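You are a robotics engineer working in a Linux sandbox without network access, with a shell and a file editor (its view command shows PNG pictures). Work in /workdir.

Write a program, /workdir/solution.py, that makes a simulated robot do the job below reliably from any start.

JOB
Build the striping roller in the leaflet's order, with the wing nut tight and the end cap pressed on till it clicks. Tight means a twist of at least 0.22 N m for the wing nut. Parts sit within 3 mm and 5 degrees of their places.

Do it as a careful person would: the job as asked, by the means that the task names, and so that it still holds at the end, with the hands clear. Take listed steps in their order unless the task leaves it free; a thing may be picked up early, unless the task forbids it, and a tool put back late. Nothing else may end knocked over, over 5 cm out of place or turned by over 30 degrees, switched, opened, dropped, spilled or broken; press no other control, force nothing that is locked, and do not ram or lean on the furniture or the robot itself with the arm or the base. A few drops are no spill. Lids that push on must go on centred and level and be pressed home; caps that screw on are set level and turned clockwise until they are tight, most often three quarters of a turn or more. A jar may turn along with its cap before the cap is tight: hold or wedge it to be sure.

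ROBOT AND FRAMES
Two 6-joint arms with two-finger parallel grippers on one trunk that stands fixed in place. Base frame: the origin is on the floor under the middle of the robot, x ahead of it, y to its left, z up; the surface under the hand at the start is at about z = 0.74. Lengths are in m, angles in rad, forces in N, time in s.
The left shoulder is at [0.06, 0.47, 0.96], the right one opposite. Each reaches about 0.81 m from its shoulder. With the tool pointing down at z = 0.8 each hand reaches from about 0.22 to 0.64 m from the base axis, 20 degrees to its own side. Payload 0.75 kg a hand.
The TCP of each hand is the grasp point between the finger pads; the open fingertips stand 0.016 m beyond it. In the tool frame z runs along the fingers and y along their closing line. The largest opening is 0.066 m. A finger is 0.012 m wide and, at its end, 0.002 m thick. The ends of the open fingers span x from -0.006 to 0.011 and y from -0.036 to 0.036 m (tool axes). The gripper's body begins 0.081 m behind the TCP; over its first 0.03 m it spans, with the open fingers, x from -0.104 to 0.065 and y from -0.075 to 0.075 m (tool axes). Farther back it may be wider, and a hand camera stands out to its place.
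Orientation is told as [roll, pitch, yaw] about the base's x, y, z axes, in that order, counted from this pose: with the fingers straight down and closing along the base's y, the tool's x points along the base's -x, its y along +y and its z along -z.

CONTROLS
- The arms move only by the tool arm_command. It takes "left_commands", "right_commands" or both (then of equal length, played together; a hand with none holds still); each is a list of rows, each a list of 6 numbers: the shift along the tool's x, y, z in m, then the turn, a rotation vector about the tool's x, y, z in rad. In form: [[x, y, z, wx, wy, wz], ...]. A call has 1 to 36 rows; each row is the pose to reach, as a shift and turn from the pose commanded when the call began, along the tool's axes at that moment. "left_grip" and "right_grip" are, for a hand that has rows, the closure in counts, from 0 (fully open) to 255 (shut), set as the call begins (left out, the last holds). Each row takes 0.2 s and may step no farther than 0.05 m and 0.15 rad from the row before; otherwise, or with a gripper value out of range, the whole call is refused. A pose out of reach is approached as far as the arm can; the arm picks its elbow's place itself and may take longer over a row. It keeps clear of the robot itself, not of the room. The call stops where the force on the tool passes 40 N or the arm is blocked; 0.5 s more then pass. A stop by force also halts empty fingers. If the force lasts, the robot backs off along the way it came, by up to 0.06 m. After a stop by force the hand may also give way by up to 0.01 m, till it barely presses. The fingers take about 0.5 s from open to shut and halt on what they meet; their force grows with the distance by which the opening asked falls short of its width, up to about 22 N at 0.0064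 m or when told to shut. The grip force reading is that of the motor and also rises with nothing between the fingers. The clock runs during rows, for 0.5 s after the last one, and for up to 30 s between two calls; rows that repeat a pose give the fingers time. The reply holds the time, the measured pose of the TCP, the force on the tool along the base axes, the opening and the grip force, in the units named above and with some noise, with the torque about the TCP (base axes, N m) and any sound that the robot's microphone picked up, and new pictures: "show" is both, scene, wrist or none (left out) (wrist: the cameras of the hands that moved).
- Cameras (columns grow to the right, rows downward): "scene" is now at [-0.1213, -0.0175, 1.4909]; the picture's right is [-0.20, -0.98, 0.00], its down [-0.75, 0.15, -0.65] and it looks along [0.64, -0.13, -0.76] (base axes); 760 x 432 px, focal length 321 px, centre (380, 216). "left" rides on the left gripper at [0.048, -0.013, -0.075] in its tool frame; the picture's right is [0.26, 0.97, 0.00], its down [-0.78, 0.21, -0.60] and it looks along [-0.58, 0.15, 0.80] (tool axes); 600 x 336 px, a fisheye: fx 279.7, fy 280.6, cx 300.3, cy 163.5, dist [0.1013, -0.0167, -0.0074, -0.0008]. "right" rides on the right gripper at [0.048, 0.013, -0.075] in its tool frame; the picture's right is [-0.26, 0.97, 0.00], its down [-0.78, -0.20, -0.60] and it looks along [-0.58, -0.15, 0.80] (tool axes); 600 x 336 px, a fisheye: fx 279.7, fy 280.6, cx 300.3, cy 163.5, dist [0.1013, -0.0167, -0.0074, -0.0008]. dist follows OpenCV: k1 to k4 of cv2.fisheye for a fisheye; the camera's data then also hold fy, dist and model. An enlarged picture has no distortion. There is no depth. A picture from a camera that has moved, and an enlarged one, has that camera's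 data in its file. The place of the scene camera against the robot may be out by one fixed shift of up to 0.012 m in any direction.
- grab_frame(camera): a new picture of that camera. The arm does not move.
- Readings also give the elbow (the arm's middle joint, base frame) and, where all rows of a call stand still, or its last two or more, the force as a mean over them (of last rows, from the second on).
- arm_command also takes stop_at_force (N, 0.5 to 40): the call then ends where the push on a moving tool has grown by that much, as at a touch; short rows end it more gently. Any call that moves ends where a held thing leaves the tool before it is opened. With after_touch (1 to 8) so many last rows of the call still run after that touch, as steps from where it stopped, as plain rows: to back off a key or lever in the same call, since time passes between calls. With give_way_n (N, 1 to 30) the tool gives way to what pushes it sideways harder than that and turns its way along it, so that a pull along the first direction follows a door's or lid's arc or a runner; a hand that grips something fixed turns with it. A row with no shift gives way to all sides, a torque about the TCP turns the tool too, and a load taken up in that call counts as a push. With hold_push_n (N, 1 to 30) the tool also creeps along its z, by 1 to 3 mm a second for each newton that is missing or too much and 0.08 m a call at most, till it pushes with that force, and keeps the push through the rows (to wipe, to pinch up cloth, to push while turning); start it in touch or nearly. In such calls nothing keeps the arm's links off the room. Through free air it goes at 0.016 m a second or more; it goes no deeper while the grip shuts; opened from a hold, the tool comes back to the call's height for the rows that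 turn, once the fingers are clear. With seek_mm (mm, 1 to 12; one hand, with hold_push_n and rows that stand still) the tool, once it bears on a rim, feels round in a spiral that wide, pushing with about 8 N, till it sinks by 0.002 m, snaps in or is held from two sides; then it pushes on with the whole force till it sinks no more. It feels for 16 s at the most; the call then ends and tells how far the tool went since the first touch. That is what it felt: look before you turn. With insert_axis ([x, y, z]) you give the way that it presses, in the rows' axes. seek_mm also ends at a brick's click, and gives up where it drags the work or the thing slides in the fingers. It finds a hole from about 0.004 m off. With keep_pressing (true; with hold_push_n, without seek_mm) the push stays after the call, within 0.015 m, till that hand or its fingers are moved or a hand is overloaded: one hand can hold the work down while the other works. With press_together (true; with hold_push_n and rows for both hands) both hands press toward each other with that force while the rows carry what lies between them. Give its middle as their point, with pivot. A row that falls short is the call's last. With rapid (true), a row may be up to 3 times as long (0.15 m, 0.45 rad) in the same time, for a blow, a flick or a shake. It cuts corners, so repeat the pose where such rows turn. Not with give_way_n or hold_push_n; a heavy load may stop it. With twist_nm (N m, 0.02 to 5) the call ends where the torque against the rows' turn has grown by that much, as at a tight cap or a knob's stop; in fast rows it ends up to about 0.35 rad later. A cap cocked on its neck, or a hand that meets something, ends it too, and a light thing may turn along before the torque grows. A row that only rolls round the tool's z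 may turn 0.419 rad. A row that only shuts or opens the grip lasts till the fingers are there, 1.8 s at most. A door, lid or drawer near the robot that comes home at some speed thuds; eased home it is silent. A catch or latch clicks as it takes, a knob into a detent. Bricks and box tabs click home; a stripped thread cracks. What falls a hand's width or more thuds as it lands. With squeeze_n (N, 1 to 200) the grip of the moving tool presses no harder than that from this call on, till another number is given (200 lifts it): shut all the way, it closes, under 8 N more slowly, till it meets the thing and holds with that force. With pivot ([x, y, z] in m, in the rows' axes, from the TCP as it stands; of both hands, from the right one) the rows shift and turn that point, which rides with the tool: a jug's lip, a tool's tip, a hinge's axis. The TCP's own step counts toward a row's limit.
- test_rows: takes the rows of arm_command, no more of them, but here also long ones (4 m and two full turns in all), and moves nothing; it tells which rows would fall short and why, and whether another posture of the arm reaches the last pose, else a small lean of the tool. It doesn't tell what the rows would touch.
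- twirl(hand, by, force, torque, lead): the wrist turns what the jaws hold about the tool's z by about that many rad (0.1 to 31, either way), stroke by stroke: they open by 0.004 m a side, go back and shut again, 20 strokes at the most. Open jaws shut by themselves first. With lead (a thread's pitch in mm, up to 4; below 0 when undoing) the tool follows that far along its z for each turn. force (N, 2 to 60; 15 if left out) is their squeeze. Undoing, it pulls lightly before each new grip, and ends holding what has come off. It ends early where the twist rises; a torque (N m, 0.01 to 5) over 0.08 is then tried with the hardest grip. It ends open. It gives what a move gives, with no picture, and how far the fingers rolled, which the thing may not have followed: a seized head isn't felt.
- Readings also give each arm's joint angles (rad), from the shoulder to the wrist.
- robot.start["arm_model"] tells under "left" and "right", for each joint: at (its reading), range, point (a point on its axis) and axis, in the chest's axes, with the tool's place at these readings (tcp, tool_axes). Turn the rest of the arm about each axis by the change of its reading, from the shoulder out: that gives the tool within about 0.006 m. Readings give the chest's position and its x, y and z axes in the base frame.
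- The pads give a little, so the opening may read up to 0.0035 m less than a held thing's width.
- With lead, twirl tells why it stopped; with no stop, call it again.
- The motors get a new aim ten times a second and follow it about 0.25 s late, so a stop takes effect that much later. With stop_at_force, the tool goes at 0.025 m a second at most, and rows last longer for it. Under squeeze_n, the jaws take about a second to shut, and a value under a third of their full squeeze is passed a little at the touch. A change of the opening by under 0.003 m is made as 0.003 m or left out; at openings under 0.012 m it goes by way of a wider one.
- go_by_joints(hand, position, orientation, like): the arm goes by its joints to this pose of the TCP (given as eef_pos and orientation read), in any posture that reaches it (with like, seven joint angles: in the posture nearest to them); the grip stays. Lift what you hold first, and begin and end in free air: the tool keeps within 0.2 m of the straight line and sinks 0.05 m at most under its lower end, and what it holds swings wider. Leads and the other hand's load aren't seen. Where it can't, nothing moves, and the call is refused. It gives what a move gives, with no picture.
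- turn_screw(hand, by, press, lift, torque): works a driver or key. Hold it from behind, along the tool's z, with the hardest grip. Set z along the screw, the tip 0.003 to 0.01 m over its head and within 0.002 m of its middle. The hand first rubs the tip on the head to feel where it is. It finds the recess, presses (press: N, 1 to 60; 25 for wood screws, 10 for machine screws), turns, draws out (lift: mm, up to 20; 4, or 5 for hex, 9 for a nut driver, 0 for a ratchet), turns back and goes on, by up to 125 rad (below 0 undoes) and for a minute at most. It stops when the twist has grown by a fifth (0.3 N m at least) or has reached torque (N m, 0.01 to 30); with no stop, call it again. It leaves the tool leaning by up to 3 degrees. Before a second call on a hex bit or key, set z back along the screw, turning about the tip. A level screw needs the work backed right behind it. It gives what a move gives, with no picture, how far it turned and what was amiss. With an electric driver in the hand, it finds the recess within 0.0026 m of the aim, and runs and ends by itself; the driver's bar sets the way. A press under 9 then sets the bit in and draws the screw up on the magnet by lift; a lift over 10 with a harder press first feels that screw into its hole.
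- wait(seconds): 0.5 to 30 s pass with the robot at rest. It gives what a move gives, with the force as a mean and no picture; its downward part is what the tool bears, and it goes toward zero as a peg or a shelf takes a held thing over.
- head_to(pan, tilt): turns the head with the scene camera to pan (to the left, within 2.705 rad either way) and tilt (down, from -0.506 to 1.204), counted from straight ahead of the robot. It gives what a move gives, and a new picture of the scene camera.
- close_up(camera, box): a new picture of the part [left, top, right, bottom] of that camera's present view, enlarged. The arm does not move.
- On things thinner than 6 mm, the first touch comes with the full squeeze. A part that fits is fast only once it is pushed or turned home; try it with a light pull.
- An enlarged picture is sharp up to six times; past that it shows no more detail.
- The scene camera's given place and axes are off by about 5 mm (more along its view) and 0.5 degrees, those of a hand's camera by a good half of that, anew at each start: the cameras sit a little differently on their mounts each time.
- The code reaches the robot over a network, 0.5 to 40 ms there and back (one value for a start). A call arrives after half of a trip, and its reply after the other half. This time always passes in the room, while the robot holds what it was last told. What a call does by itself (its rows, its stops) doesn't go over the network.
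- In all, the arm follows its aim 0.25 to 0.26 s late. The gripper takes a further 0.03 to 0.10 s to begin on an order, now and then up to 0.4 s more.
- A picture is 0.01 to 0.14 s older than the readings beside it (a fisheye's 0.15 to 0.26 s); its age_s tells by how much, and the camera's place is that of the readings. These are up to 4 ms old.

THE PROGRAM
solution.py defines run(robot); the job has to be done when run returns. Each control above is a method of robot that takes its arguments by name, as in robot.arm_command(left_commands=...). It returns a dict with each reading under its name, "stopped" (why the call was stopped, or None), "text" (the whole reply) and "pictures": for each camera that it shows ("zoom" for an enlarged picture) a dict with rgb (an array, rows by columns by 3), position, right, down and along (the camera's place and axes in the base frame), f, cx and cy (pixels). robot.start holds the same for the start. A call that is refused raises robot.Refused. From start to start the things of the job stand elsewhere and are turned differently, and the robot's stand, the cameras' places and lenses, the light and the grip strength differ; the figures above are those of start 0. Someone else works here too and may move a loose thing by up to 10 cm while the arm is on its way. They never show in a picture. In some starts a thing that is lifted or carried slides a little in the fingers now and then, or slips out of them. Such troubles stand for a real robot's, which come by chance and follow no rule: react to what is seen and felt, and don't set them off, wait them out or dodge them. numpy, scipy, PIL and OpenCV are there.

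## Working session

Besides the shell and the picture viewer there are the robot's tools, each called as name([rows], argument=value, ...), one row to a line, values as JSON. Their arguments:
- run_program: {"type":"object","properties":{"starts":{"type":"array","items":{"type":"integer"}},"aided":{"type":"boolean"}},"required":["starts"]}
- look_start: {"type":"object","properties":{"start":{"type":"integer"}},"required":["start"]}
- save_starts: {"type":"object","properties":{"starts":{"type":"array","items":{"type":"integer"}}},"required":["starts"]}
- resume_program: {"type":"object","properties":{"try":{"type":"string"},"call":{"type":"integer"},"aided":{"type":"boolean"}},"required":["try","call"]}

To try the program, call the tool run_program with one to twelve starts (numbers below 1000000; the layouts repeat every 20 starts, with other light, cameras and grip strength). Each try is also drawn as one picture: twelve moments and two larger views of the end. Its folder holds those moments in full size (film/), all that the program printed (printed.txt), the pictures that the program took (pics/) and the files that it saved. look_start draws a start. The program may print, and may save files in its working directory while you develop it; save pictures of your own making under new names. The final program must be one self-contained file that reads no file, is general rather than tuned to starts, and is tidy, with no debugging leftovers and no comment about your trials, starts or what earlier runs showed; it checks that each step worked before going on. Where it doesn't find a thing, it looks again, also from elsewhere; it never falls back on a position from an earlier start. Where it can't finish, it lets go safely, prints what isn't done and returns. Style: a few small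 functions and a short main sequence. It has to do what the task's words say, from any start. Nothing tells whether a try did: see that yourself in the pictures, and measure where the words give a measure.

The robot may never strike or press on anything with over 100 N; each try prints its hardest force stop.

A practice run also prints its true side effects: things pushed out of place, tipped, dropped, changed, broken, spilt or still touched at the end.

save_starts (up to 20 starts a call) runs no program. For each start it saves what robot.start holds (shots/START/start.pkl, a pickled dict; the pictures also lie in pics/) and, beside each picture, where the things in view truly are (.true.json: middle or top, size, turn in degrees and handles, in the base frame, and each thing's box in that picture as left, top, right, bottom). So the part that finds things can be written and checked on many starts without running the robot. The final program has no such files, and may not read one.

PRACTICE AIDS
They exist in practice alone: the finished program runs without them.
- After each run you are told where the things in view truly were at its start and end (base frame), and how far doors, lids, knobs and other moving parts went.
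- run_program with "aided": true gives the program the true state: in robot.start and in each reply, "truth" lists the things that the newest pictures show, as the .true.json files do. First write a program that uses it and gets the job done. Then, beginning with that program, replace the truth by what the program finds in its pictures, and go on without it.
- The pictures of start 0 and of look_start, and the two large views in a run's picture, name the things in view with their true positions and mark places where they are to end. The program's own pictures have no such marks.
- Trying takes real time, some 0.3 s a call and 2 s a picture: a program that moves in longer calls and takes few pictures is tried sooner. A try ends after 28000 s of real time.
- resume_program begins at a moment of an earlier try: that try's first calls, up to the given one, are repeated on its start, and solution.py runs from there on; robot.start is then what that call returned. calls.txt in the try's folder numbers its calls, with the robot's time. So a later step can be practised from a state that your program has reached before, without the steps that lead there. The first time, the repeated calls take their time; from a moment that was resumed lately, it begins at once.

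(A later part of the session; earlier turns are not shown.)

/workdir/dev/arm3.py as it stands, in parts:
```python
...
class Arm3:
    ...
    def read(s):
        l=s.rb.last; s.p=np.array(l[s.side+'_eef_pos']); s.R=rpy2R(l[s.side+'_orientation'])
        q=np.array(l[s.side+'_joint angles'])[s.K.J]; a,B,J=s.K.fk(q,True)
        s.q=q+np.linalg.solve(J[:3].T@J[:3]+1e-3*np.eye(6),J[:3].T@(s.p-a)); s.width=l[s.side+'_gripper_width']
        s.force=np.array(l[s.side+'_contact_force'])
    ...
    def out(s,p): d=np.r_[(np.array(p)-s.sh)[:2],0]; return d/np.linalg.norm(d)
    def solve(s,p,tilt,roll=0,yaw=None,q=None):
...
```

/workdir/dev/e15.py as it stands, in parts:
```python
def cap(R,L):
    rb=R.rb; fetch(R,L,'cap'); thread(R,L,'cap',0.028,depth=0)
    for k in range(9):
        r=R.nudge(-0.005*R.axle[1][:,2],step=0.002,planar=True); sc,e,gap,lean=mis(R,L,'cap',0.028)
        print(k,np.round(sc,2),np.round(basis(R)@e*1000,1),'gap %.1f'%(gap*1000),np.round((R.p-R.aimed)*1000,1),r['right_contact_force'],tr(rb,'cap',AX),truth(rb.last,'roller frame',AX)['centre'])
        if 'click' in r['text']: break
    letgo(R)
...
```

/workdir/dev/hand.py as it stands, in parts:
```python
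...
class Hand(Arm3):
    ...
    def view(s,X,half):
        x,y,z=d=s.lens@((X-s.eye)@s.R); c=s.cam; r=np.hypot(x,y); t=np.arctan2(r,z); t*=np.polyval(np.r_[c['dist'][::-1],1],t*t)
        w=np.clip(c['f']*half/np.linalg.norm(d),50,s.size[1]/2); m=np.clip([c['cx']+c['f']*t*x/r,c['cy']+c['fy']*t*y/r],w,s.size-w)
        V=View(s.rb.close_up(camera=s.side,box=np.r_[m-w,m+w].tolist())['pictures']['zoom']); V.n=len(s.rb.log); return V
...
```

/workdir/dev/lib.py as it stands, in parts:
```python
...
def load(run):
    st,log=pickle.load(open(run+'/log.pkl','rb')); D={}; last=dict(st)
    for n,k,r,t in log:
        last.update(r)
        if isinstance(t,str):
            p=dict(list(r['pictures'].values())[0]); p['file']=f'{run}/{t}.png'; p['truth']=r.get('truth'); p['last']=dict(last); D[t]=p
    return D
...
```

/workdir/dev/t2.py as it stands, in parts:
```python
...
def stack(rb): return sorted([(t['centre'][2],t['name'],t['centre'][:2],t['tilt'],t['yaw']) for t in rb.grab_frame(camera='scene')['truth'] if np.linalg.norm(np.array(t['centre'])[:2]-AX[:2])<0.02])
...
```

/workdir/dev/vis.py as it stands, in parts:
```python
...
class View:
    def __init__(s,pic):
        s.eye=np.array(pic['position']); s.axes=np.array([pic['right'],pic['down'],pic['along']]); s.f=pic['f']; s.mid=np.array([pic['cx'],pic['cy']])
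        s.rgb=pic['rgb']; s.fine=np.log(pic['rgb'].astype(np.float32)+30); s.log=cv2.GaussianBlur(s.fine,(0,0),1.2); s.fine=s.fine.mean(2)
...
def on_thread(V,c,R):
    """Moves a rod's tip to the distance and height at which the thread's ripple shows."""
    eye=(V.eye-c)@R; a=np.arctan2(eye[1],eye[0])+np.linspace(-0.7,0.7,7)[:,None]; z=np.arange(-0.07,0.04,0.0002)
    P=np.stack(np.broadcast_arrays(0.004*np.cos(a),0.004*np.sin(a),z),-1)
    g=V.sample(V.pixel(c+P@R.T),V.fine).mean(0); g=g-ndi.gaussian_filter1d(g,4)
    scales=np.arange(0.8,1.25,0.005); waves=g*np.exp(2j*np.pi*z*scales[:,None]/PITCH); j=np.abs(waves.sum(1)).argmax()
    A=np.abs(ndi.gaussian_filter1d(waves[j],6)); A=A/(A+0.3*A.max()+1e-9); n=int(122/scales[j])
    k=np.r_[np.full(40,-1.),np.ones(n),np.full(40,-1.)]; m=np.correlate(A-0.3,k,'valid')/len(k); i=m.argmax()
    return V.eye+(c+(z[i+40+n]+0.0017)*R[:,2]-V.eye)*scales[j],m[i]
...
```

```bash
mkdir -p /workdir/src; cd /workdir/src; cat > a_shapes.py <<'E'
"""Builds the striping roller: rings and spacers onto the axle, then the wing nut and the end cap.

The arms' readings are off by many millimetres, so the scene camera only tells roughly where things
lie. Every fine move goes by the hand cameras, which fit the outlines of parts, axle and fingers.
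The right hand mounts all parts. The left hand passes on what lies too far away and watches the axle
from the side. Lengths are in metres and angles in degrees, unless a comment says otherwise.
"""
from collections import namedtuple

import cv2
import numpy as np
from scipy.ndimage import gaussian_filter1d
from scipy.spatial.transform import Rotation

LEAFLET = ["end disc", "narrow ring", "short spacer", "narrow ring", "long spacer", "wide ring",
           "long spacer", "narrow ring", "short spacer", "narrow ring", "end disc", "wing nut", "end cap"]

BOARD_Z = 0.752  # top of the parts board
AXLE_HEIGHT = 0.175  # the axle's tip over the board
AXLE_LENGTH = 0.163  # from its collar to its tip
HANDLE_HEIGHT = 0.075  # the handle's middle over the board
HANDLE_TO_AXLE = 0.128
PITCH = 0.00125
TILT = 45  # the hands lean this far from upright, or they would not reach the axle
CARRY_Z = BOARD_Z + AXLE_HEIGHT + 0.045
UP = np.array([0.0, 0.0, 1.0])


class Hitch(Exception):
    """A step went wrong and may be tried again."""


def unit(v):
    return v / np.linalg.norm(v, axis=-1, keepdims=True)


def turn(vector):
    return Rotation.from_rotvec(vector).as_matrix()


def rotvec(matrix):
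    return Rotation.from_matrix(matrix).as_rotvec()


def wrap(angle):
    """The angle of a line, between -90 and 90 degrees."""
    return (angle + 90) % 180 - 90


def heading(v):
    return np.degrees(np.arctan2(v[1], v[0]))


# ---------------------------------------------------------------------------------------- shapes
# A shape gives points and tangents of the edges that an eye sees. Shapes are drawn up in mm.

def segments(lines, count):
    lines = np.array(lines, float) / 1000
    share = (np.arange(count)[:, None] + 0.5) / count
    points = np.vstack([a + (b - a) * share for a, b in lines])
    return points, np.repeat(unit(lines[:, 1] - lines[:, 0]), count, axis=0)


class Wire:
    """Edges that do not depend on the point of view."""

    def __init__(self, points, tangents):
        self.points, self.tangents = points, tangents

    def edges(self, eye):
        return self.points, self.tangents


class Turned:
    """A round part: its side from z to z, and its front arcs and whole circles as (radius, z)."""

    def __init__(self, radius, side, arcs=(), circles=()):
        self.radius, self.side, self.arcs, self.circles = radius, side, arcs, circles

    def edges(self, eye):
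        facing = np.arctan2(eye[1], eye[0])
        half = np.arccos(min(0.99, self.radius / 1000 / np.hypot(*eye[:2])))
        sides = [[(self.radius * np.cos(a), self.radius * np.sin(a), z) for z in self.side]
                 for a in (facing - half, facing + half)]
        pieces = [segments(sides, int(8 + 0.6 * np.ptp(self.side)))]
        for span, curves in ((half, self.arcs), (np.pi, self.circles)):
            for r, z in curves:
                count = int(8 + 2.2 * span * r ** 0.75)
                a = facing + span * ((2 * np.arange(count) + 1) / count - 1)
                pieces.append((np.c_[r * np.cos(a), r * np.sin(a), np.full(count, z)] / 1000,
                               np.c_[-np.sin(a), np.cos(a), 0 * a]))
        return [np.vstack(column) for column in zip(*pieces)]


class WingNut(Turned):
    """A hub with two wings along x; hub, wings and axle hide each other."""
    WING = [(9, 2), (13.4, 3.1), (20.6, 11), (19.7, 17), (13, 17), (7.9, 10.2)]

    def edges(self, eye):
        lines = [[(end * r, face, z) for r, z in pair]
                 for end in (-1, 1) for face in (-2.1, 2.1) for pair in zip(self.WING, self.WING[1:])]
        points, tangents = (np.vstack(pair) for pair in zip(super().edges(eye), segments(lines, 4)))
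        rays = 1000 * points + unit(eye - points) * np.arange(0.8, 30)[:, None, None]
        x, y, z = np.abs(rays[..., 0]), np.abs(rays[..., 1]), rays[..., 2]
        hub = (np.hypot(x, y) < 8.6) & (z > 0.3) & (z < 9.9)
        axle = (np.hypot(x, y) < 4) & (z < 20)
        wings = (y < 1.9) & (x < 20) & (z > np.maximum(2.4, 1.1 * x - 11.2)) & (z < np.minimum(16.6, 1.33 * x - 0.8))
        seen = ~(hub | axle | wings).any(axis=0)
        return points[seen], tangents[seen]


def ring(radius, height, chamfer, hub=()):
    return Turned(radius, (chamfer, height - chamfer),
                  arcs=[(radius, height - chamfer), (radius, chamfer), (radius - chamfer, 0)],
                  circles=[(radius - chamfer, height), (4.4, height - 0.6), *((r, height) for r in hub)])


def rod(length, with_tip=True):
    """The top of the axle, with its origin at the tip."""
    tip = ([(4, -1.7), (4, -26)][:1 + (length > 0.026)], [(3, 0)]) if with_tip else ()
    return Turned(4, (-1000 * min(length, 0.06), -1.7), *tip)


# The ends of the open fingers in tool axes, from the middle between their lower corners.
FINGERS = Wire(*segments([[(x, side * (33 + y), z) for x, y, z in line] for side in (-1, 1) for line in (
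    [(0, 1.5, 0), (1, 8.5, -11)], [(0, 0, 0), (-9.7, 0, -0.2)], [(-9.7, 0, -0.2), (-15, 1.3, -13.8)])], 12))

# Colours are logarithms of red, green and blue against those of the board.
WHITE, HOLE, GREEN = (0.03, 0.13, 0.38), (-0.6, -0.5, -0.3), (-1.07, -0.61, -0.53)
Part = namedtuple("Part", "radius height colour shape")
PARTS = {
    "end disc": Part(0.017, 0.008, WHITE, ring(17, 8, 0.7)),
    "narrow ring": Part(0.023, 0.011, (0.02, -0.02, -0.35), ring(23, 11, 1.5, hub=[11.4])),
    "wide ring": Part(0.023, 0.026, (-0.65, -0.27, 0.19), ring(23, 26, 1.5, hub=[11.4])),
    "short spacer": Part(0.012, 0.009, (-1.03, -0.94, -0.74), ring(12, 9, 0.7)),
    "long spacer": Part(0.012, 0.016, (-0.14, -0.61, -0.48), ring(12, 16, 0.7)),
    "wing nut": Part(0.009, 0.0102, (-0.44, -0.39, -0.21),
                     WingNut(9, (0.8, 9.5), [(9, 9.5), (9, 0.8)], [(8.3, 10.2), (5, 10.2)])),
    "end cap": Part(0.008, 0.0136, (0.01, -0.24, -0.47), Turned(8, (0.5, 13.6), [(8, 13.6), (8, 8.7), (8, 0.4)])),
}


E
cat > b_view.py <<'E'
# -------------------------------------------------------------------------------------- pictures

Fit = namedtuple("Fit", "score at axes")  # score: about the share of the edges that were found
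FREE, STIFF = 0.002, 0.04  # how firmly a fit keeps to the turn that it began with


class View:
    """An enlarged picture, in which shapes are fitted to edges."""

    def __init__(self, picture):
        self.eye = np.array(picture["position"])
        self.axes = np.array([picture["right"], picture["down"], picture["along"]])
        self.focal, self.centre = picture["f"], np.array([picture["cx"], picture["cy"]])
        self.sharp = np.log(picture["rgb"].astype(np.float32) + 30)
        self.smooth = cv2.GaussianBlur(self.sharp, (0, 0), 1.2)

    def pixel(self, points):
        d = (points - self.eye) @ self.axes.T
        return self.centre + self.focal * d[..., :2] / d[..., 2:]

    def shows(self, pixels):
        return ((pixels > 3) & (pixels < np.array(self.sharp.shape[1::-1]) - 4)).all(axis=-1)

    @staticmethod
    def sample(image, pixels):
        return cv2.remap(image, pixels.astype(np.float32), None, cv2.INTER_LINEAR, borderMode=cv2.BORDER_REPLICATE)

    def outline(self, shape, at, axes):
        """The shape's edge points as offsets from its origin and as pixels, and their normals."""
        points, tangents = shape.edges((self.eye - at) @ axes)
        offsets = points @ axes.T
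        pixels = self.pixel(at + offsets)
        along = unit(self.pixel(at + offsets + 1e-4 * tangents @ axes.T) - pixels)
        return offsets, pixels, np.c_[-along[:, 1], along[:, 0]]

    def uncovered(self, shape, at, axes, covered):
        """The shape without the edge points that covered(points, eye) names."""
        points, tangents = shape.edges((self.eye - at) @ axes)
        seen = ~covered(at + points @ axes.T, self.eye)
        return Wire(points[seen], tangents[seen])

    def lattice(self, at, across, deep, layers=5):
        """Places around at: a millimetre apart across the line of sight, in a few layers along it."""
        sight = at - self.eye
        side = unit(np.cross(sight, UP))
        steps = np.arange(-across, across + 1e-9, 0.001)
        a, b, d = (g.reshape(-1, 1) for g in np.meshgrid(steps, steps, np.linspace(-deep, deep, layers)))
        return self.eye + (sight + a * side + b * np.cross(unit(sight), side)) * (1 + d / np.linalg.norm(sight))

    def edge_maps(self, scale):
        """How near each pixel is to an edge, for each of twelve directions."""
        small = cv2.resize(self.smooth, None, fx=scale, fy=scale, interpolation=cv2.INTER_AREA)
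        gx, gy = cv2.Sobel(small, -1, 1, 0) / 8, cv2.Sobel(small, -1, 0, 1) / 8
        power = np.array([((gx * np.cos(a) + gy * np.sin(a)) ** 2).sum(axis=2) for a in np.arange(12) * np.pi / 12])
        top = power.max(axis=0)
        edges = ((power > 0.88 * top) * top / (top + 0.035 ** 2)).astype(np.float32)
        maps = np.array([cv2.GaussianBlur(cv2.dilate(e, np.ones((3, 3))), (0, 0), 1.2) for e in edges])
        maps[:, [0, -1]] = maps[:, :, [0, -1]] = 0
        return maps

    def search(self, shape, places, turns, keep=6):
        """The best few of all these places and turns."""
        middle = places.mean(axis=0)
        scale = min(1, 2500 * np.linalg.norm(middle - self.eye) / self.focal)
        maps = self.edge_maps(scale)
        seen = ((places - self.eye) @ self.axes.T).astype(np.float32)[:, None]
        centre = ((self.centre + 0.5) * scale).astype(np.float32)
        scores = []
        for axes in turns:
            offsets, _, normals = (column[::2] for column in self.outline(shape, middle, axes))
            direction = np.round(np.arctan2(normals[:, 1], normals[:, 0]) * 12 / np.pi).astype(int) % 12
            offsets = (offsets @ self.axes.T).astype(np.float32)
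            zoom = np.float32(self.focal * scale) / (seen[..., 2] + offsets[:, 2])
            u, v = (np.clip((seen[..., i] + offsets[:, i]) * zoom + centre[i], 0, maps.shape[2 - i] - 1).astype(np.int32)
                    for i in (0, 1))
            scores.append(maps[direction, v, u].mean(axis=1))
        best, which, fits = np.max(scores, axis=0), np.argmax(scores, axis=0), []
        for _ in range(keep):
            i = best.argmax()
            fits.append(Fit(best[i], places[i], turns[which[i]]))
            best[np.linalg.norm(places - places[i], axis=1) < 0.0032] = -1
        return fits

    def nearest_edges(self, pixels, normals, reach):
        """How far along each normal the likeliest edge lies, and its weight."""
        steps = np.arange(-int(2.5 * reach) - 2, int(2.5 * reach) + 3)
        profile = self.sample(self.smooth, pixels[:, None] + normals[:, None] * steps[:, None])
        slope = np.linalg.norm(profile[:, 2:] - profile[:, :-2], axis=2) / 2
        before, here, after = slope[:, :-2], slope[:, 1:-1], slope[:, 2:]
        peak = (here > before) & (here >= after)
        offset = steps[2:-2] + peak * 0.5 * (before - after) / np.minimum(before + after - 2 * here, -1e-9)
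        weight = peak * here ** 2 / (here ** 2 + 0.02 ** 2) * np.exp(-0.5 * (offset / reach) ** 2)
        return offset[np.arange(len(offset)), weight.argmax(axis=1)], weight.max(axis=1)

    def refine(self, shape, first, stiffness):
        """Pulls the shape onto the edges near it."""
        _, at, axes = first
        for reach in np.geomspace(0.001, 0.00012, 12):
            offsets, pixels, normals = self.outline(shape, at, axes)
            scale = self.focal / np.linalg.norm(at - self.eye)
            error, weight = self.nearest_edges(pixels, normals, max(reach * scale, 1))
            inside = self.shows(pixels)
            weight = weight * inside
            moves = [*np.eye(3), *(np.cross(axis, offsets) for axis in np.eye(3))]
            slopes = np.array([((self.pixel(at + offsets + 1e-5 * m) - pixels) * normals).sum(axis=1) * 1e5
                               for m in moves])
            prior = (np.r_[[0.01] * 3, np.ones(3) * stiffness] * scale) ** 2
            back = np.r_[first.at - at, rotvec(first.axes @ axes.T)]
            step = np.linalg.solve(slopes * weight @ slopes.T + np.diag(prior), slopes @ (weight * error) + prior * back)
            at, axes = at + step[:3], turn(step[3:]) @ axes
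        return Fit(weight.sum() / max(inside.sum(), 0.6 * len(weight)), at, axes)

    def best(self, shape, places, turns, stiffness=FREE):
        return max((self.refine(shape, fit, stiffness) for fit in self.search(shape, places, turns)),
                   key=lambda fit: fit.score)

    def locate(self, shape, at, axes, across, deep=None, leans=(0,), spins=(0,), stiffness=FREE):
        """The best fit within across and deep of this pose, leaning (in rad) and spun as listed."""
        ahead = unit((at - self.eye) * [1, 1, 0])
        turns = [turn(a * ahead + b * np.cross(ahead, UP)) @ axes @ turn(np.radians(spin) * UP)
                 for a in leans for b in leans for spin in spins]
        return self.best(shape, self.lattice(at, across, deep or across), turns, stiffness)

    def onto_thread(self, fit):
        """Moves a rod's tip to the distance and height at which the thread's ripple shows."""
        eye = (self.eye - fit.at) @ fit.axes
        around = np.arctan2(eye[1], eye[0]) + np.linspace(-0.7, 0.7, 7)[:, None]
        z = np.arange(-0.07, 0.04, 0.0002)
        front = np.stack(np.broadcast_arrays(0.004 * np.cos(around), 0.004 * np.sin(around), z), axis=-1)
        shade = self.sample(self.sharp, self.pixel(fit.at + front @ fit.axes.T)).mean(axis=(0, 2))
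        scales = np.arange(0.8, 1.25, 0.005)
        waves = (shade - gaussian_filter1d(shade, 4)) * np.exp(2j * np.pi * z * scales[:, None] / PITCH)
        best = np.abs(waves.sum(axis=1)).argmax()
        ripple = np.abs(gaussian_filter1d(waves[best], 6))
        length = int(122 / scales[best])
        window = np.r_[-np.ones(40), np.ones(length), -np.ones(40)]
        match = np.correlate(ripple / (ripple + 0.3 * ripple.max() + 1e-9) - 0.3, window, "valid") / len(window)
        tip = fit.at + (z[match.argmax() + 40 + length] + 0.0017) * fit.axes[:, 2]
        return Fit(match.max(), self.eye + (tip - self.eye) * scales[best], fit.axes)

    def locate_axle(self, at, axes, within, leans, bare):
        """The axle's tip, and whether its thread was seen."""
        shape, ahead = rod(bare), unit((at - self.eye) * [1, 1, 0])
        fits = self.search(shape, self.lattice(at, within, within, 9), [turn(a * ahead) @ axes for a in leans])
        thread = max(map(self.onto_thread, fits), key=lambda fit: fit.score)
        if thread.score < 0.26:
            return max((self.refine(shape, fit, STIFF) for fit in fits), key=lambda fit: fit.score), False
        turns = [turn(a * ahead) @ thread.axes for a in (-0.02, 0, 0.02)]
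        return self.best(shape, self.lattice(thread.at, 0.002, 0.001), turns, STIFF), True


E
cat > c_scene.py <<'E'
# ------------------------------------------------------------------------------ the scene camera

CELL = 0.002  # size of a pixel in the plan of the table
PLAN = np.dstack(np.meshgrid(np.arange(0.1, 0.9, CELL), np.arange(-0.55, 0.55, CELL), indexing="ij"))
HEAD_POSES = [(0.0, 0.8), (0.0, 1.05), (0.35, 0.85), (-0.35, 0.85)]  # pan and tilt in rad
Thing = namedtuple("Thing", "name at")


def plan_of(view, z):
    """The picture laid onto the plane at height z, as colours against their surroundings."""
    pixels = view.pixel(np.dstack([PLAN, np.full(PLAN.shape[:2], z)]))
    plan = view.sample(view.sharp, pixels)
    ground = cv2.medianBlur(np.uint8(np.clip(100 * (plan - 3.3), 0, 255)), 61) / np.float32(100) + np.float32(3.305)
    return (plan - ground) * view.shows(pixels)[..., None]


def sprite(strokes, margin):
    """A small plan painted with round strokes: (from, to, radius, colour)."""
    half = int((max(np.abs([a, b]).max() + r for a, b, r, _ in strokes) + margin) / CELL)
    grid = np.dstack(np.mgrid[-half:half + 1, -half:half + 1]) * CELL
    image = np.zeros((*grid.shape[:2], 3), np.float32)
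    for a, b, radius, colour in strokes:
        share = np.clip((grid - a) @ (b - a) / ((b - a) @ (b - a) + 1e-12), 0, 1)[..., None]
        cover = np.clip(0.5 + (radius - np.linalg.norm(grid - a - share * (b - a), axis=2)) / CELL, 0, 1)
        image += cover[..., None] * (np.array(colour) - image)
    return cv2.GaussianBlur(image, (0, 0), 0.6)


def likeness(plan, image):
    """How well the sprite matches the plan at each place, from 0 to 1, allowing for other light."""
    half = len(image) // 2
    padded = cv2.copyMakeBorder(plan, half, half, half, half, cv2.BORDER_CONSTANT)
    overlap, own = cv2.matchTemplate(padded, image, cv2.TM_CCORR), (image ** 2).sum()
    there = cv2.boxFilter((plan ** 2).sum(axis=2), -1, image.shape[:2], normalize=False)
    gain = np.clip(overlap / own, 0.7, 1.4)
    return 2 * gain * overlap / (there + gain ** 2 * own)


def part_sprites(name, slant):
    """How the part looks in the plan, where a height h shows as a shift by h * slant."""
    part = PARTS[name]
    foot, top = np.zeros(2), part.height * slant
    shaded = np.array(part.colour) - 0.3
    strokes = [(foot, top, part.radius, shaded), (top, top, part.radius, part.colour)]
    if name.endswith("ring"):
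        strokes.append((top, top, 0.0114, WHITE))
    if name != "end cap":
        strokes.append((top, top, 0.0042, HOLE))
    if name != "wing nut":
        return [sprite(strokes, 0.004)]
    wings = [0.018 * np.array([np.cos(a), np.sin(a)]) for a in np.radians(np.arange(0, 180, 20))]
    return [sprite([(top - w, top + w, 0.004, part.colour)] + strokes, 0.004) for w in wings]


def find_parts(view):
    """The loose parts that this view of the scene camera shows."""
    plan = plan_of(view, BOARD_Z)
    slant = -view.axes[2, :2] / view.axes[2, 2]
    scores = np.array([np.max([likeness(plan, s) for s in part_sprites(name, slant)], axis=0) for name in PARTS])
    things = []
    while scores.max() > 0.6:
        kind, i, j = np.unravel_index(scores.argmax(), scores.shape)
        things.append(Thing(list(PARTS)[kind], np.r_[PLAN[i, j], BOARD_Z]))
        DEBUG.append((things[-1], scores[:, i, j].copy()))
        scores[:, np.linalg.norm(PLAN - PLAN[i, j], axis=2) < PARTS[things[-1].name].radius + 0.014] = 0
    return things


def find_frame(view):
    """The axle's tip and the direction from it to the green handle, or None."""
    plan = plan_of(view, BOARD_Z + HANDLE_HEIGHT)
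    ways = [np.array([np.cos(a), np.sin(a)]) for a in np.radians(np.arange(0, 180, 7.5))]
    scores = np.array([likeness(plan, sprite([(-0.045 * w, 0.045 * w, 0.014, GREEN)], 0.004)) for w in ways])
    way, i, j = np.unravel_index(scores.argmax(), scores.shape)
    middle = np.r_[PLAN[i, j], BOARD_Z + AXLE_HEIGHT]
    around = np.array([(x, y, 0) for x in range(-20, 21) for y in range(-20, 21)]) / 1000
    ends = np.vstack([middle + np.r_[side * HANDLE_TO_AXLE * ways[way], 0] + around for side in (-1, 1)])
    axle = view.search(Turned(4, (-1000 * AXLE_LENGTH, 0)), ends, [np.eye(3)], keep=1)[0]
    DEBUG.append((scores.max(), axle.score, middle))
    if scores.max() < 0.5 or axle.score < 0.4:
        return None
    return axle.at, unit(middle - axle.at)


E
cat > /tmp/s3.py <<'E'
import pickle,time
DEBUG=[]
for f in ('a_shapes','b_view','c_scene'): exec(open(f'/workdir/src/{f}.py').read())
np.set_printoptions(precision=3,suppress=True,linewidth=170)
NM={'narrow foam ring':'narrow ring','wide foam ring':'wide ring'}
for k in range(10):
    st,log=pickle.load(open(f'runs/016_start{k}/log.pkl','rb')); r=[x[2] for x in log if x[3]=='scene2'][0]; p=dict(r['pictures']['zoom']); p['rgb']=cv2.imread(f'runs/016_start{k}/scene2.png')[:,:,::-1].copy()
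    V=View(p); DEBUG.clear(); t0=time.time(); T=find_parts(V); t1=time.time(); out={}; false=[]
    for th,sc in DEBUG:
        t=min(r['truth'],key=lambda t:np.linalg.norm(np.array(t['centre'])-th.at)); d=np.linalg.norm((t['centre']-th.at)[:2])
        if d<0.03 and NM.get(t['name'],t['name'])==th.name: out.setdefault(th.name[:6],[]).append('%.2f/%.2f'%(sc.max(),np.sort(sc)[-2]))
        else: false.append((th.name[:6],th.at[:2],round(float(sc.max()),2)))
    print(k,sum(map(len,out.values())),{a:min(b) for a,b in sorted(out.items())},'FALSE',false); f=find_frame(V); print('   ',f,DEBUG[-1],'%.1f %.1f'%(t1-t0,time.time()-t1))
E
cd /workdir; python3 /tmp/s3.py
```

```text
0 13 {'end ca': '0.88/0.64', 'end di': '0.73/0.22', 'long s': '0.76/0.73', 'narrow': '0.82/0.20', 'short ': '0.91/0.79', 'wide r': '0.77/0.45', 'wing n': '0.78/0.67'} FALSE [('wing n', array([0.364, 0.268]), 0.75), ('short ', array([0.264, 0.128]), 0.73), ('short ', array([0.414, 0.294]), 0.71), ('short ', array([ 0.672, -0.532]), 0.71), ('short ', array([ 0.868, -0.01 ]), 0.71), ('short ', array([0.518, 0.352]), 0.68), ('short ', array([ 0.798, -0.072]), 0.68), ('short ', array([ 0.836, -0.13 ]), 0.68), ('short ', array([0.45 , 0.316]), 0.68), ('short ', array([ 0.486, -0.14 ]), 0.67), ('wing n', array([ 0.288, -0.434]), 0.64), ('short ', array([ 0.562, -0.07 ]), 0.63), ('long s', array([ 0.812, -0.12 ]), 0.63), ('short ', array([0.544, 0.37 ]), 0.62), ('short ', array([ 0.862, -0.138]), 0.61), ('short ', array([0.796, 0.016]), 0.61), ('wing n', array([0.4  , 0.438]), 0.6), ('short ', array([ 0.722, -0.514]), 0.6), ('short ', array([ 0.544, -0.178]), 0.6)]
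    (array([0.35 , 0.268, 0.927]), array([0.903, 0.43 , 0.   ])) (np.float32(0.8078071), np.float32(0.7778903), array([0.472, 0.326, 0.927])) 0.7 1.3
1 13 {'end ca': '0.88/0.65', 'end di': '0.77/0.22', 'long s': '0.74/0.72', 'narrow': '0.82/0.13', 'short ': '0.90/0.77', 'wide r': '0.76/0.44', 'wing n': '0.83/0.67'} FALSE [('wing n', array([0.354, 0.258]), 0.77), ('short ', array([0.402, 0.282]), 0.72), ('short ', array([0.436, 0.302]), 0.69), ('short ', array([0.504, 0.338]), 0.69), ('wing n', array([0.258, 0.118]), 0.68), ('short ', array([ 0.658, -0.536]), 0.68), ('wing n', array([ 0.836, -0.048]), 0.67), ('wing n', array([ 0.288, -0.45 ]), 0.67), ('short ', array([ 0.474, -0.152]), 0.66), ('short ', array([ 0.876, -0.496]), 0.65), ('short ', array([0.53 , 0.356]), 0.63), ('short ', array([ 0.314, -0.398]), 0.63), ('short ', array([ 0.548, -0.08 ]), 0.63), ('end ca', array([ 0.87 , -0.096]), 0.62), ('short ', array([0.48 , 0.328]), 0.62)]
    (array([0.338, 0.256, 0.927]), array([0.903, 0.43 , 0.   ])) (np.float32(0.8170933), np.float32(0.7628267), array([0.46 , 0.314, 0.927])) 0.7 1.1
2 13 {'end ca': '0.90/0.64', 'end di': '0.78/0.19', 'long s': '0.77/0.76', 'narrow': '0.84/0.19', 'short ': '0.91/0.79', 'wide r': '0.78/0.43', 'wing n': '0.78/0.67'} FALSE [('wing n', array([0.366, 0.268]), 0.77), ('short ', array([ 0.858, -0.126]), 0.73), ('short ', array([ 0.674, -0.518]), 0.73), ('short ', array([0.414, 0.292]), 0.73), ('short ', array([0.518, 0.348]), 0.68), ('short ', array([ 0.834, -0.116]), 0.68), ('short ', array([0.45 , 0.312]), 0.67), ('short ', array([ 0.488, -0.138]), 0.65), ('short ', array([0.544, 0.368]), 0.64), ('short ', array([ 0.818, -0.07 ]), 0.64), ('short ', array([ 0.564, -0.064]), 0.64), ('wing n', array([ 0.3  , -0.432]), 0.63), ('wing n', array([0.398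, 0.428]), 0.63), ('short ', array([0.492, 0.34 ]), 0.61)]
    (array([0.356, 0.27 , 0.927]), array([0.903, 0.43 , 0.   ])) (np.float32(0.8081678), np.float32(0.7338475), array([0.478, 0.328, 0.927])) 0.7 1.1
3 13 {'end ca': '0.88/0.63', 'end di': '0.72/0.20', 'long s': '0.76/0.72', 'narrow': '0.81/0.20', 'short ': '0.90/0.80', 'wide r': '0.73/0.49', 'wing n': '0.76/0.66'} FALSE [('wing n', array([0.354, 0.262]), 0.74), ('short ', array([0.402, 0.288]), 0.72), ('short ', array([ 0.66 , -0.526]), 0.71), ('short ', array([ 0.858, -0.016]), 0.69), ('short ', array([0.438, 0.308]), 0.69), ('short ', array([0.236, 0.104]), 0.67), ('short ', array([0.502, 0.342]), 0.67), ('short ', array([ 0.476, -0.14 ]), 0.67), ('short ', array([0.256, 0.122]), 0.66), ('short ', array([0.534, 0.364]), 0.64), ('short ', array([ 0.82 , -0.136]), 0.63), ('wing n', array([ 0.874, -0.484]), 0.63), ('short ', array([ 0.788, -0.084]), 0.63), ('long s', array([ 0.302, -0.498]), 0.62), ('wing n', array([ 0.276, -0.466]), 0.62), ('short ', array([0.478, 0.332]), 0.61), ('short ', array([ 0.55 , -0.072]), 0.61)]
    (array([ 0.613, -0.042,  0.927]), array([0.791, 0.612, 0.   ])) (np.float32(0.8252858), np.float32(0.87972724), array([0.724, 0.044, 0.927])) 0.7 1.2
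4 12 {'end ca': '0.84/0.59', 'end di': '0.62/0.17', 'long s': '0.71/0.69', 'narrow': '0.72/0.20', 'short ': '0.89/0.78', 'wing n': '0.78/0.65'} FALSE [('wing n', array([0.358, 0.268]), 0.78), ('short ', array([ 0.3  , -0.142]), 0.74), ('short ', array([ 0.664, -0.526]), 0.73), ('short ', array([0.406, 0.292]), 0.71), ('short ', array([ 0.478, -0.138]), 0.71), ('short ', array([ 0.858, -0.076]), 0.69), ('short ', array([0.44 , 0.312]), 0.68), ('short ', array([0.26 , 0.124]), 0.68), ('short ', array([0.504, 0.346]), 0.68), ('short ', array([0.224, 0.086]), 0.67), ('short ', array([0.536, 0.37 ]), 0.64), ('wing n', array([ 0.878, -0.118]), 0.62), ('short ', array([0.238, 0.108]), 0.61), ('wing n', array([0.394, 0.434]), 0.61), ('short ', array([ 0.55 , -0.068]), 0.6), ('short ', array([0.462, 0.326]), 0.6)]
    (array([0.342, 0.266, 0.927]), array([0.903, 0.43 , 0.   ])) (np.float32(0.8003981), np.float32(0.86750275), array([0.464, 0.324, 0.927])) 0.7 1.3
5 13 {'end ca': '0.87/0.64', 'end di': '0.77/0.20', 'long s': '0.75/0.72', 'narrow': '0.80/0.23', 'short ': '0.91/0.80', 'wide r': '0.76/0.44', 'wing n': '0.75/0.66'} FALSE [('wing n', array([0.362, 0.268]), 0.78), ('short ', array([0.262, 0.122]), 0.75), ('short ', array([0.41 , 0.292]), 0.74), ('short ', array([ 0.488, -0.138]), 0.72), ('short ', array([ 0.674, -0.528]), 0.7), ('short ', array([0.446, 0.314]), 0.69), ('wing n', array([ 0.854, -0.074]), 0.68), ('short ', array([0.512, 0.348]), 0.67), ('wing n', array([ 0.876, -0.082]), 0.65), ('short ', array([ 0.568, -0.062]), 0.64), ('wing n', array([ 0.824, -0.03 ]), 0.64), ('short ', array([0.54 , 0.368]), 0.63), ('short ', array([ 0.546, -0.18 ]), 0.63), ('wing n', array([0.392, 0.432]), 0.63), ('short ', array([0.874, 0.106]), 0.62), ('short ', array([ 0.726, -0.508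]), 0.62), ('wing n', array([ 0.754, -0.012]), 0.61), ('short ', array([0.486, 0.34 ]), 0.61)]
    (array([0.352, 0.27 , 0.927]), array([0.903, 0.43 , 0.   ])) (np.float32(0.81143975), np.float32(0.83438283), array([0.474, 0.328, 0.927])) 0.9 1.1
6 13 {'end ca': '0.88/0.65', 'end di': '0.80/0.20', 'long s': '0.77/0.73', 'narrow': '0.84/0.21', 'short ': '0.91/0.80', 'wide r': '0.75/0.48', 'wing n': '0.80/0.68'} FALSE [('wing n', array([0.358, 0.27 ]), 0.77), ('short ', array([ 0.658, -0.514]), 0.76), ('short ', array([0.262, 0.13 ]), 0.75), ('short ', array([0.408, 0.296]), 0.73), ('short ', array([ 0.85 , -0.098]), 0.72), ('short ', array([ 0.826, -0.088]), 0.7), ('short ', array([0.442, 0.314]), 0.7), ('short ', array([0.508, 0.35 ]), 0.68), ('short ', array([ 0.478, -0.132]), 0.66), ('short ', array([ 0.876, -0.106]), 0.65), ('short ', array([ 0.87 , -0.474]), 0.65), ('wing n', array([ 0.292, -0.424]), 0.64), ('short ', array([0.536, 0.37 ]), 0.64), ('wing n', array([ 0.284, -0.446]), 0.62), ('short ', array([ 0.702, -0.496]), 0.62), ('short ', array([0.464, 0.33 ]), 0.62), ('short ', array([ 0.552, -0.062]), 0.62), ('wing n', array([ 0.826, -0.036]), 0.61)]
    (array([0.344, 0.268, 0.927]), array([0.903, 0.43 , 0.   ])) (np.float32(0.8145415), np.float32(0.81853116), array([0.466, 0.326, 0.927])) 0.7 1.2
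7 10 {'end ca': '0.81/0.58', 'long s': '0.72/0.69', 'narrow': '0.65/0.19', 'short ': '0.89/0.76', 'wing n': '0.68/0.58'} FALSE [('long s', array([ 0.484, -0.13 ]), 0.76), ('wing n', array([0.366, 0.272]), 0.75), ('short ', array([0.26, 0.13]), 0.72), ('short ', array([ 0.306, -0.134]), 0.72), ('short ', array([ 0.664, -0.52 ]), 0.72), ('short ', array([0.414, 0.296]), 0.7), ('short ', array([0.446, 0.316]), 0.68), ('short ', array([0.518, 0.352]), 0.67), ('short ', array([ 0.854, -0.026]), 0.67), ('wing n', array([ 0.876, -0.482]), 0.63), ('short ', array([0.542, 0.372]), 0.63), ('short ', array([0.492, 0.344]), 0.62), ('short ', array([ 0.542, -0.172]), 0.62), ('short ', array([ 0.562, -0.058]), 0.62), ('short ', array([0.468, 0.33 ]), 0.61)]
    (array([0.375, 0.256, 0.927]), array([0.801, 0.598, 0.   ])) (np.float32(0.7927943), np.float32(0.5002513), array([0.482, 0.336, 0.927])) 0.7 1.1
8 13 {'end ca': '0.88/0.63', 'end di': '0.76/0.20', 'long s': '0.76/0.73', 'narrow': '0.82/0.21', 'short ': '0.90/0.78', 'wide r': '0.76/0.47', 'wing n': '0.76/0.65'} FALSE [('short ', array([ 0.662, -0.526]), 0.74), ('short ', array([0.41 , 0.292]), 0.73), ('wing n', array([0.356, 0.264]), 0.73), ('short ', array([ 0.86 , -0.032]), 0.72), ('short ', array([0.26 , 0.124]), 0.71), ('short ', array([0.444, 0.312]), 0.69), ('short ', array([0.504, 0.344]), 0.69), ('short ', array([ 0.48 , -0.142]), 0.68), ('short ', array([ 0.798, -0.104]), 0.66), ('wing n', array([ 0.284, -0.434]), 0.63), ('short ', array([0.542, 0.368]), 0.63), ('short ', array([ 0.554, -0.072]), 0.62), ('short ', array([0.48 , 0.334]), 0.61)]
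    (array([0.35 , 0.268, 0.927]), array([0.903, 0.43 , 0.   ])) (np.float32(0.8086234), np.float32(0.8293269), array([0.472, 0.326, 0.927])) 0.7 1.2
9 13 {'end ca': '0.88/0.63', 'end di': '0.72/0.22', 'long s': '0.75/0.71', 'narrow': '0.77/0.20', 'short ': '0.90/0.77', 'wide r': '0.74/0.46', 'wing n': '0.74/0.65'} FALSE [('wing n', array([0.36 , 0.266]), 0.74), ('short ', array([ 0.476, -0.136]), 0.74), ('short ', array([ 0.66 , -0.526]), 0.71), ('short ', array([0.248, 0.118]), 0.7), ('short ', array([0.406, 0.29 ]), 0.69), ('short ', array([0.442, 0.312]), 0.69), ('short ', array([0.506, 0.344]), 0.68), ('short ', array([ 0.836, -0.02 ]), 0.65), ('wing n', array([ 0.88 , -0.072]), 0.64), ('short ', array([ 0.55 , -0.068]), 0.64), ('short ', array([ 0.71 , -0.504]), 0.64), ('short ', array([0.792, 0.03 ]), 0.63), ('wing n', array([ 0.748, -0.01 ]), 0.63), ('short ', array([0.816, 0.054]), 0.62), ('short ', array([0.838, 0.074]), 0.61), ('short ', array([0.538, 0.368]), 0.61), ('short ', array([0.766, 0.006]), 0.61), ('short ', array([0.464, 0.326]), 0.6)]
    None (np.float32(0.8309487), np.float32(0.3709039), array([0.778, 0.098, 0.927])) 0.7 1.1
```

```bash
cd /workdir/src; cat > c_scene.py <<'E'
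# ------------------------------------------------------------------------------ the scene camera

CELL = 0.002  # size of a pixel in the plan of the table
PLAN = np.dstack(np.meshgrid(np.arange(0.05, 0.95, CELL), np.arange(-0.6, 0.6, CELL), indexing="ij"))
TINT = np.float32([[0.33, 0.33, 0.33], [2.0, -2.0, 0], [0, 1.6, -1.6]]).T  # makes hue count more than shade
HEAD_POSES = [(0.0, 0.8), (0.0, 1.05), (0.35, 0.85), (-0.35, 0.85)]  # pan and tilt in rad
Thing = namedtuple("Thing", "name at")


def plan_of(view):
    """The picture laid onto the board's plane, as colours against the board's, and where the board is."""
    pixels = view.pixel(np.dstack([PLAN, np.full(PLAN.shape[:2], BOARD_Z)]))
    plan, shown = view.sample(view.sharp, pixels), view.shows(pixels)
    ground = cv2.medianBlur(np.uint8(100 * (plan - 3.3)), 51) / np.float32(100) + np.float32(3.305)
    wood = cv2.blur((2 * ground[..., 0] - ground[..., 2]) * shown, (61, 61))
    seed = np.unravel_index(wood.argmax(), wood.shape)
    alike = np.uint8(shown & (np.linalg.norm((ground - ground[seed]) @ TINT, axis=2) < 0.33))
    regions = cv2.connectedComponents(cv2.erode(alike, np.ones((7, 7))))[1]
    board = cv2.fillConvexPoly(0 * alike, cv2.convexHull(cv2.findNonZero(np.uint8(regions == regions[seed]))), 1)
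    return (plan - ground) * shown[..., None] @ TINT, board > 0


def sprite(strokes):
    """A small plan painted with round strokes (from, to, radius, colour), and the area that counts."""
    half = int(max(np.abs([a, b]).max() + radius for a, b, radius, _ in strokes) / CELL) + 4
    grid = np.dstack(np.mgrid[-half:half + 1, -half:half + 1]) * CELL
    image, area = np.zeros((*grid.shape[:2], 3)), np.zeros(grid.shape[:2])
    for a, b, radius, colour in strokes:
        share = np.clip((grid - a) @ (b - a) / ((b - a) @ (b - a) + 1e-12), 0, 1)[..., None]
        depth = radius - np.linalg.norm(grid - a - share * (b - a), axis=2)
        image += np.clip(0.5 + depth / CELL, 0, 1)[..., None] * (colour @ TINT - image)
        area = np.maximum(area, depth > -0.007)
    return cv2.GaussianBlur(np.float32(image), (0, 0), 0.6), np.float32(area)


def best_match(plan, cell, sprites):
    """How well (0 to 1), where near this cell and by which sprite the plan is matched best."""
    found = []
    for index, (image, area) in enumerate(sprites):
        size = len(image) + 20
        patch = cv2.getRectSubPix(plan, (size, size), (float(cell[1]), float(cell[0])))
        overlap, own = cv2.matchTemplate(patch, image, cv2.TM_CCORR), (image ** 2).sum()
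        there = cv2.matchTemplate((patch ** 2).sum(axis=2), area, cv2.TM_CCORR)
        gain = np.clip(overlap / own, 0.7, 1.4)
        _, score, _, (j, i) = cv2.minMaxLoc(2 * gain * overlap / (there + gain ** 2 * own))
        found.append((score, PLAN[tuple(cell)] + CELL * np.array([i - 10, j - 10]), index))
    return max(found, key=lambda match: match[0])


def part_sprites(name, slant):
    """How the part may look in the plan, about its middle; a height h shows as a shift by h * slant."""
    part = PARTS[name]
    top = part.height / 2 * slant
    strokes = [(-top, top, part.radius, np.array(part.colour) - 0.25), (top, top, part.radius, part.colour)]
    if name.endswith("ring"):
        strokes.append((top, top, 0.0114, WHITE))
    if name != "end cap":
        strokes.append((top, top, 0.0042, HOLE))
    if name != "wing nut":
        return [sprite(strokes)]
    wings = [0.017 * np.array([np.cos(a), np.sin(a)]) for a in np.radians(np.arange(0, 180, 20))]
    return [sprite([(top - w, top + w, 0.004, part.colour)] + strokes) for w in wings]


def find_parts(view):
    """The loose parts that this view shows on the board."""
    plan, board = plan_of(view)
    unusual = cv2.GaussianBlur(np.linalg.norm(plan, axis=2), (0, 0), 5)
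    matches, things = [], []
    for cell in np.argwhere(board & (unusual > 0.08) & (unusual == cv2.dilate(unusual, np.ones((7, 7))))):
        slant = (PLAN[tuple(cell)] - view.eye[:2]) / (view.eye[2] - BOARD_Z)
        for name, part in PARTS.items():
            score, at, _ = best_match(plan, cell, part_sprites(name, slant))
            matches.append((score, Thing(name, np.r_[at - part.height / 2 * slant, BOARD_Z])))
    DEBUG.append(matches)
    for score, thing in sorted(matches, key=lambda match: -match[0]):
        if score > 0.6 and all(np.linalg.norm(thing.at - other.at) > PARTS[other.name].radius + 0.012 for other in things):
            things.append(thing)
    return things


def find_frame(view):
    """The axle's tip and the direction from it to the green handle, or None."""
    plan, board = plan_of(view)
    near = cv2.dilate(np.uint8(board), np.ones((41, 41)))
    green = cv2.GaussianBlur(np.exp(-((plan - GREEN @ TINT) ** 2).sum(axis=2) / 0.2), (0, 0), 12) * near
    ways = [np.array([np.cos(a), np.sin(a)]) for a in np.radians(np.arange(0, 180, 5))]
    score, at, way = best_match(plan, np.unravel_index(green.argmax(), green.shape),
                                [sprite([(-0.05 * w, 0.05 * w, 0.016, GREEN)]) for w in ways])
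    at = at - (at - view.eye[:2]) * HANDLE_HEIGHT / (view.eye[2] - BOARD_Z)
    middle = np.r_[at, BOARD_Z + AXLE_HEIGHT]
    around = np.array([(x, y, 0) for x in range(-20, 21) for y in range(-20, 21)]) / 1000
    ends = np.vstack([middle + np.r_[side * HANDLE_TO_AXLE * ways[way], 0] + around for side in (-1, 1)])
    axle = view.search(Turned(4, (-1000 * AXLE_LENGTH, 0)), ends, [np.eye(3)], keep=1)[0]
    DEBUG.append((score, axle.score, middle, ways[way]))
    return (axle.at, unit(middle - axle.at)) if score > 0.5 and axle.score > 0.4 else None


E
cat > /tmp/s3.py <<'E'
import pickle,time
DEBUG=[]
for f in ('a_shapes','b_view','c_scene'): exec(open(f'/workdir/src/{f}.py').read())
np.set_printoptions(precision=3,suppress=True,linewidth=170)
NM={'narrow foam ring':'narrow ring','wide foam ring':'wide ring'}; I=[]
for k in range(10):
    st,log=pickle.load(open(f'runs/016_start{k}/log.pkl','rb')); r=[x[2] for x in log if x[3]=='scene2'][0]; p=dict(r['pictures']['zoom']); p['rgb']=cv2.imread(f'runs/016_start{k}/scene2.png')[:,:,::-1].copy()
    V=View(p); DEBUG.clear(); t0=time.time(); T=find_parts(V); t1=time.time(); out={}; false=[]; M=DEBUG[0]
    for t in r['truth']:
        nm=NM.get(t['name'],t['name'])
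        if nm in PARTS:
            near=[(s,th) for s,th in M if np.linalg.norm((t['centre']-th.at)[:2])<0.035]
            out.setdefault(nm[:6],[]).append('%.2f/%.2f'%(max([s for s,th in near if th.name==nm]+[0]),max([s for s,th in near if th.name!=nm]+[0])))
    false=sorted([(round(s,2),th.name[:6],np.round(th.at[:2],2).tolist()) for s,th in M if min(np.linalg.norm((t['centre']-th.at)[:2]) for t in r['truth'] if NM.get(t['name'],t['name']) in PARTS)>0.04])[-2:]
    print(k,len(T),len(M)//7,*[a+' '+min(b) for a,b in sorted(out.items())],false); f=find_frame(V); print('   ',f and f[0],DEBUG[-1],'%.1f %.1f'%(t1-t0,time.time()-t1))
    pl,b=plan_of(V); I.append(np.uint8(np.clip(128+100*(pl@np.linalg.inv(TINT))[::-1,::-1,::-1]+30*b[::-1,::-1,None],0,255))[:,80:-80])
cv2.imwrite('v/a.png',np.hstack([I[k] for k in (1,4,7)]))
E
cd /workdir; python3 /tmp/s3.py
```

```text
0 17 21 end ca 0.91/0.51 end di 0.81/0.37 long s 0.81/0.52 narrow 0.85/0.43 short  0.90/0.74 wide r 0.87/0.65 wing n 0.78/0.73 [(0.65, 'end ca', [0.6, -0.07]), (0.66, 'end ca', [0.52, -0.17])]
    [ 0.606 -0.038  0.927] (0.6338041424751282, np.float32(0.92139393), array([ 0.526, -0.133,  0.927]), array([0.707, 0.707])) 0.6 0.4
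1 14 17 end ca 0.92/0.51 end di 0.81/0.34 long s 0.83/0.53 narrow 0.84/0.00 short  0.89/0.79 wide r 0.88/0.62 wing n 0.84/0.71 [(0.6, 'end ca', [0.49, -0.17]), (0.68, 'end ca', [0.5, -0.18])]
    [ 0.592 -0.048  0.927] (0.616834819316864, np.float32(0.9256304), array([ 0.512, -0.142,  0.927]), array([0.707, 0.707])) 0.5 0.3
2 15 17 end ca 0.93/0.50 end di 0.81/0.34 long s 0.84/0.53 narrow 0.85/0.42 short  0.90/0.77 wide r 0.87/0.64 wing n 0.79/0.74 [(0.65, 'end ca', [0.52, -0.16]), (0.65, 'end ca', [0.6, -0.06])]
    [ 0.605 -0.032  0.927] (0.6127285361289978, np.float32(0.9300349), array([ 0.528, -0.126,  0.927]), array([0.707, 0.707])) 0.5 0.3
3 16 20 end ca 0.89/0.52 end di 0.76/0.37 long s 0.81/0.54 narrow 0.81/0.40 short  0.85/0.71 wide r 0.84/0.64 wing n 0.67/0.64 [(0.61, 'wide r', [0.79, 0.03]), (0.65, 'end ca', [0.51, -0.17])]
    [ 0.59  -0.04   0.927] (0.6047492027282715, np.float32(0.8874903), array([ 0.514, -0.135,  0.927]), array([0.707, 0.707])) 0.6 0.4
4 15 18 end ca 0.86/0.48 end di 0.73/0.35 long s 0.79/0.53 narrow 0.74/0.44 short  0.84/0.67 wide r 0.79/0.64 wing n 0.75/0.69 [(0.63, 'end ca', [0.51, -0.17]), (0.65, 'end ca', [0.47, -0.14])]
    [ 0.59  -0.037  0.927] (0.7060897946357727, np.float32(0.9137843), array([ 0.514, -0.133,  0.927]), array([0.707, 0.707])) 0.6 0.5
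5 19 23 end ca 0.90/0.50 end di 0.85/0.36 long s 0.82/0.53 narrow 0.83/0.43 short  0.89/0.76 wide r 0.87/0.64 wing n 0.75/0.68 [(0.68, 'end ca', [0.54, -0.14]), (0.73, 'end ca', [0.75, -0.04])]
    [ 0.606 -0.038  0.927] (0.6730191707611084, np.float32(0.913533), array([ 0.524, -0.133,  0.927]), array([0.707, 0.707])) 0.6 0.3
6 16 17 end ca 0.90/0.53 end di 0.86/0.37 long s 0.81/0.55 narrow 0.82/0.42 short  0.88/0.77 wide r 0.85/0.64 wing n 0.78/0.70 [(0.67, 'end ca', [0.51, -0.16]), (0.67, 'end ca', [0.59, -0.06])]
    [ 0.591 -0.032  0.927] (0.6128359436988831, np.float32(0.90382344), array([ 0.515, -0.126,  0.927]), array([0.707, 0.707])) 0.5 0.3
7 16 23 end ca 0.82/0.47 end di 0.57/0.46 long s 0.81/0.50 narrow 0.72/0.47 short  0.87/0.68 wide r 0.75/0.63 wing n 0.66/0.60 [(0.65, 'end ca', [0.53, -0.14]), (0.65, 'end ca', [0.71, -0.04])]
    [ 0.625 -0.034  0.927] (0.6953465938568115, np.float32(0.91887265), array([ 0.519, -0.128,  0.927]), array([0.707, 0.707])) 0.6 0.3
8 14 18 end ca 0.92/0.50 end di 0.80/0.34 long s 0.83/0.52 narrow 0.85/0.43 short  0.88/0.75 wide r 0.89/0.64 wing n 0.77/0.70 [(0.59, 'end ca', [0.63, -0.08]), (0.64, 'end ca', [0.51, -0.17])]
    [ 0.6   -0.04   0.927] (0.6300327777862549, np.float32(0.9040206), array([ 0.517, -0.135,  0.927]), array([0.707, 0.707])) 0.8 0.4
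9 16 21 end ca 0.92/0.52 end di 0.75/0.34 long s 0.85/0.53 narrow 0.84/0.43 short  0.89/0.72 wide r 0.88/0.63 wing n 0.73/0.70 [(0.64, 'short ', [0.79, 0.03]), (0.65, 'end ca', [0.72, -0.05])]
    [ 0.594 -0.039  0.927] (0.679452121257782, np.float32(0.9321747), array([ 0.514, -0.131,  0.927]), array([0.707, 0.707])) 0.6 0.3
```

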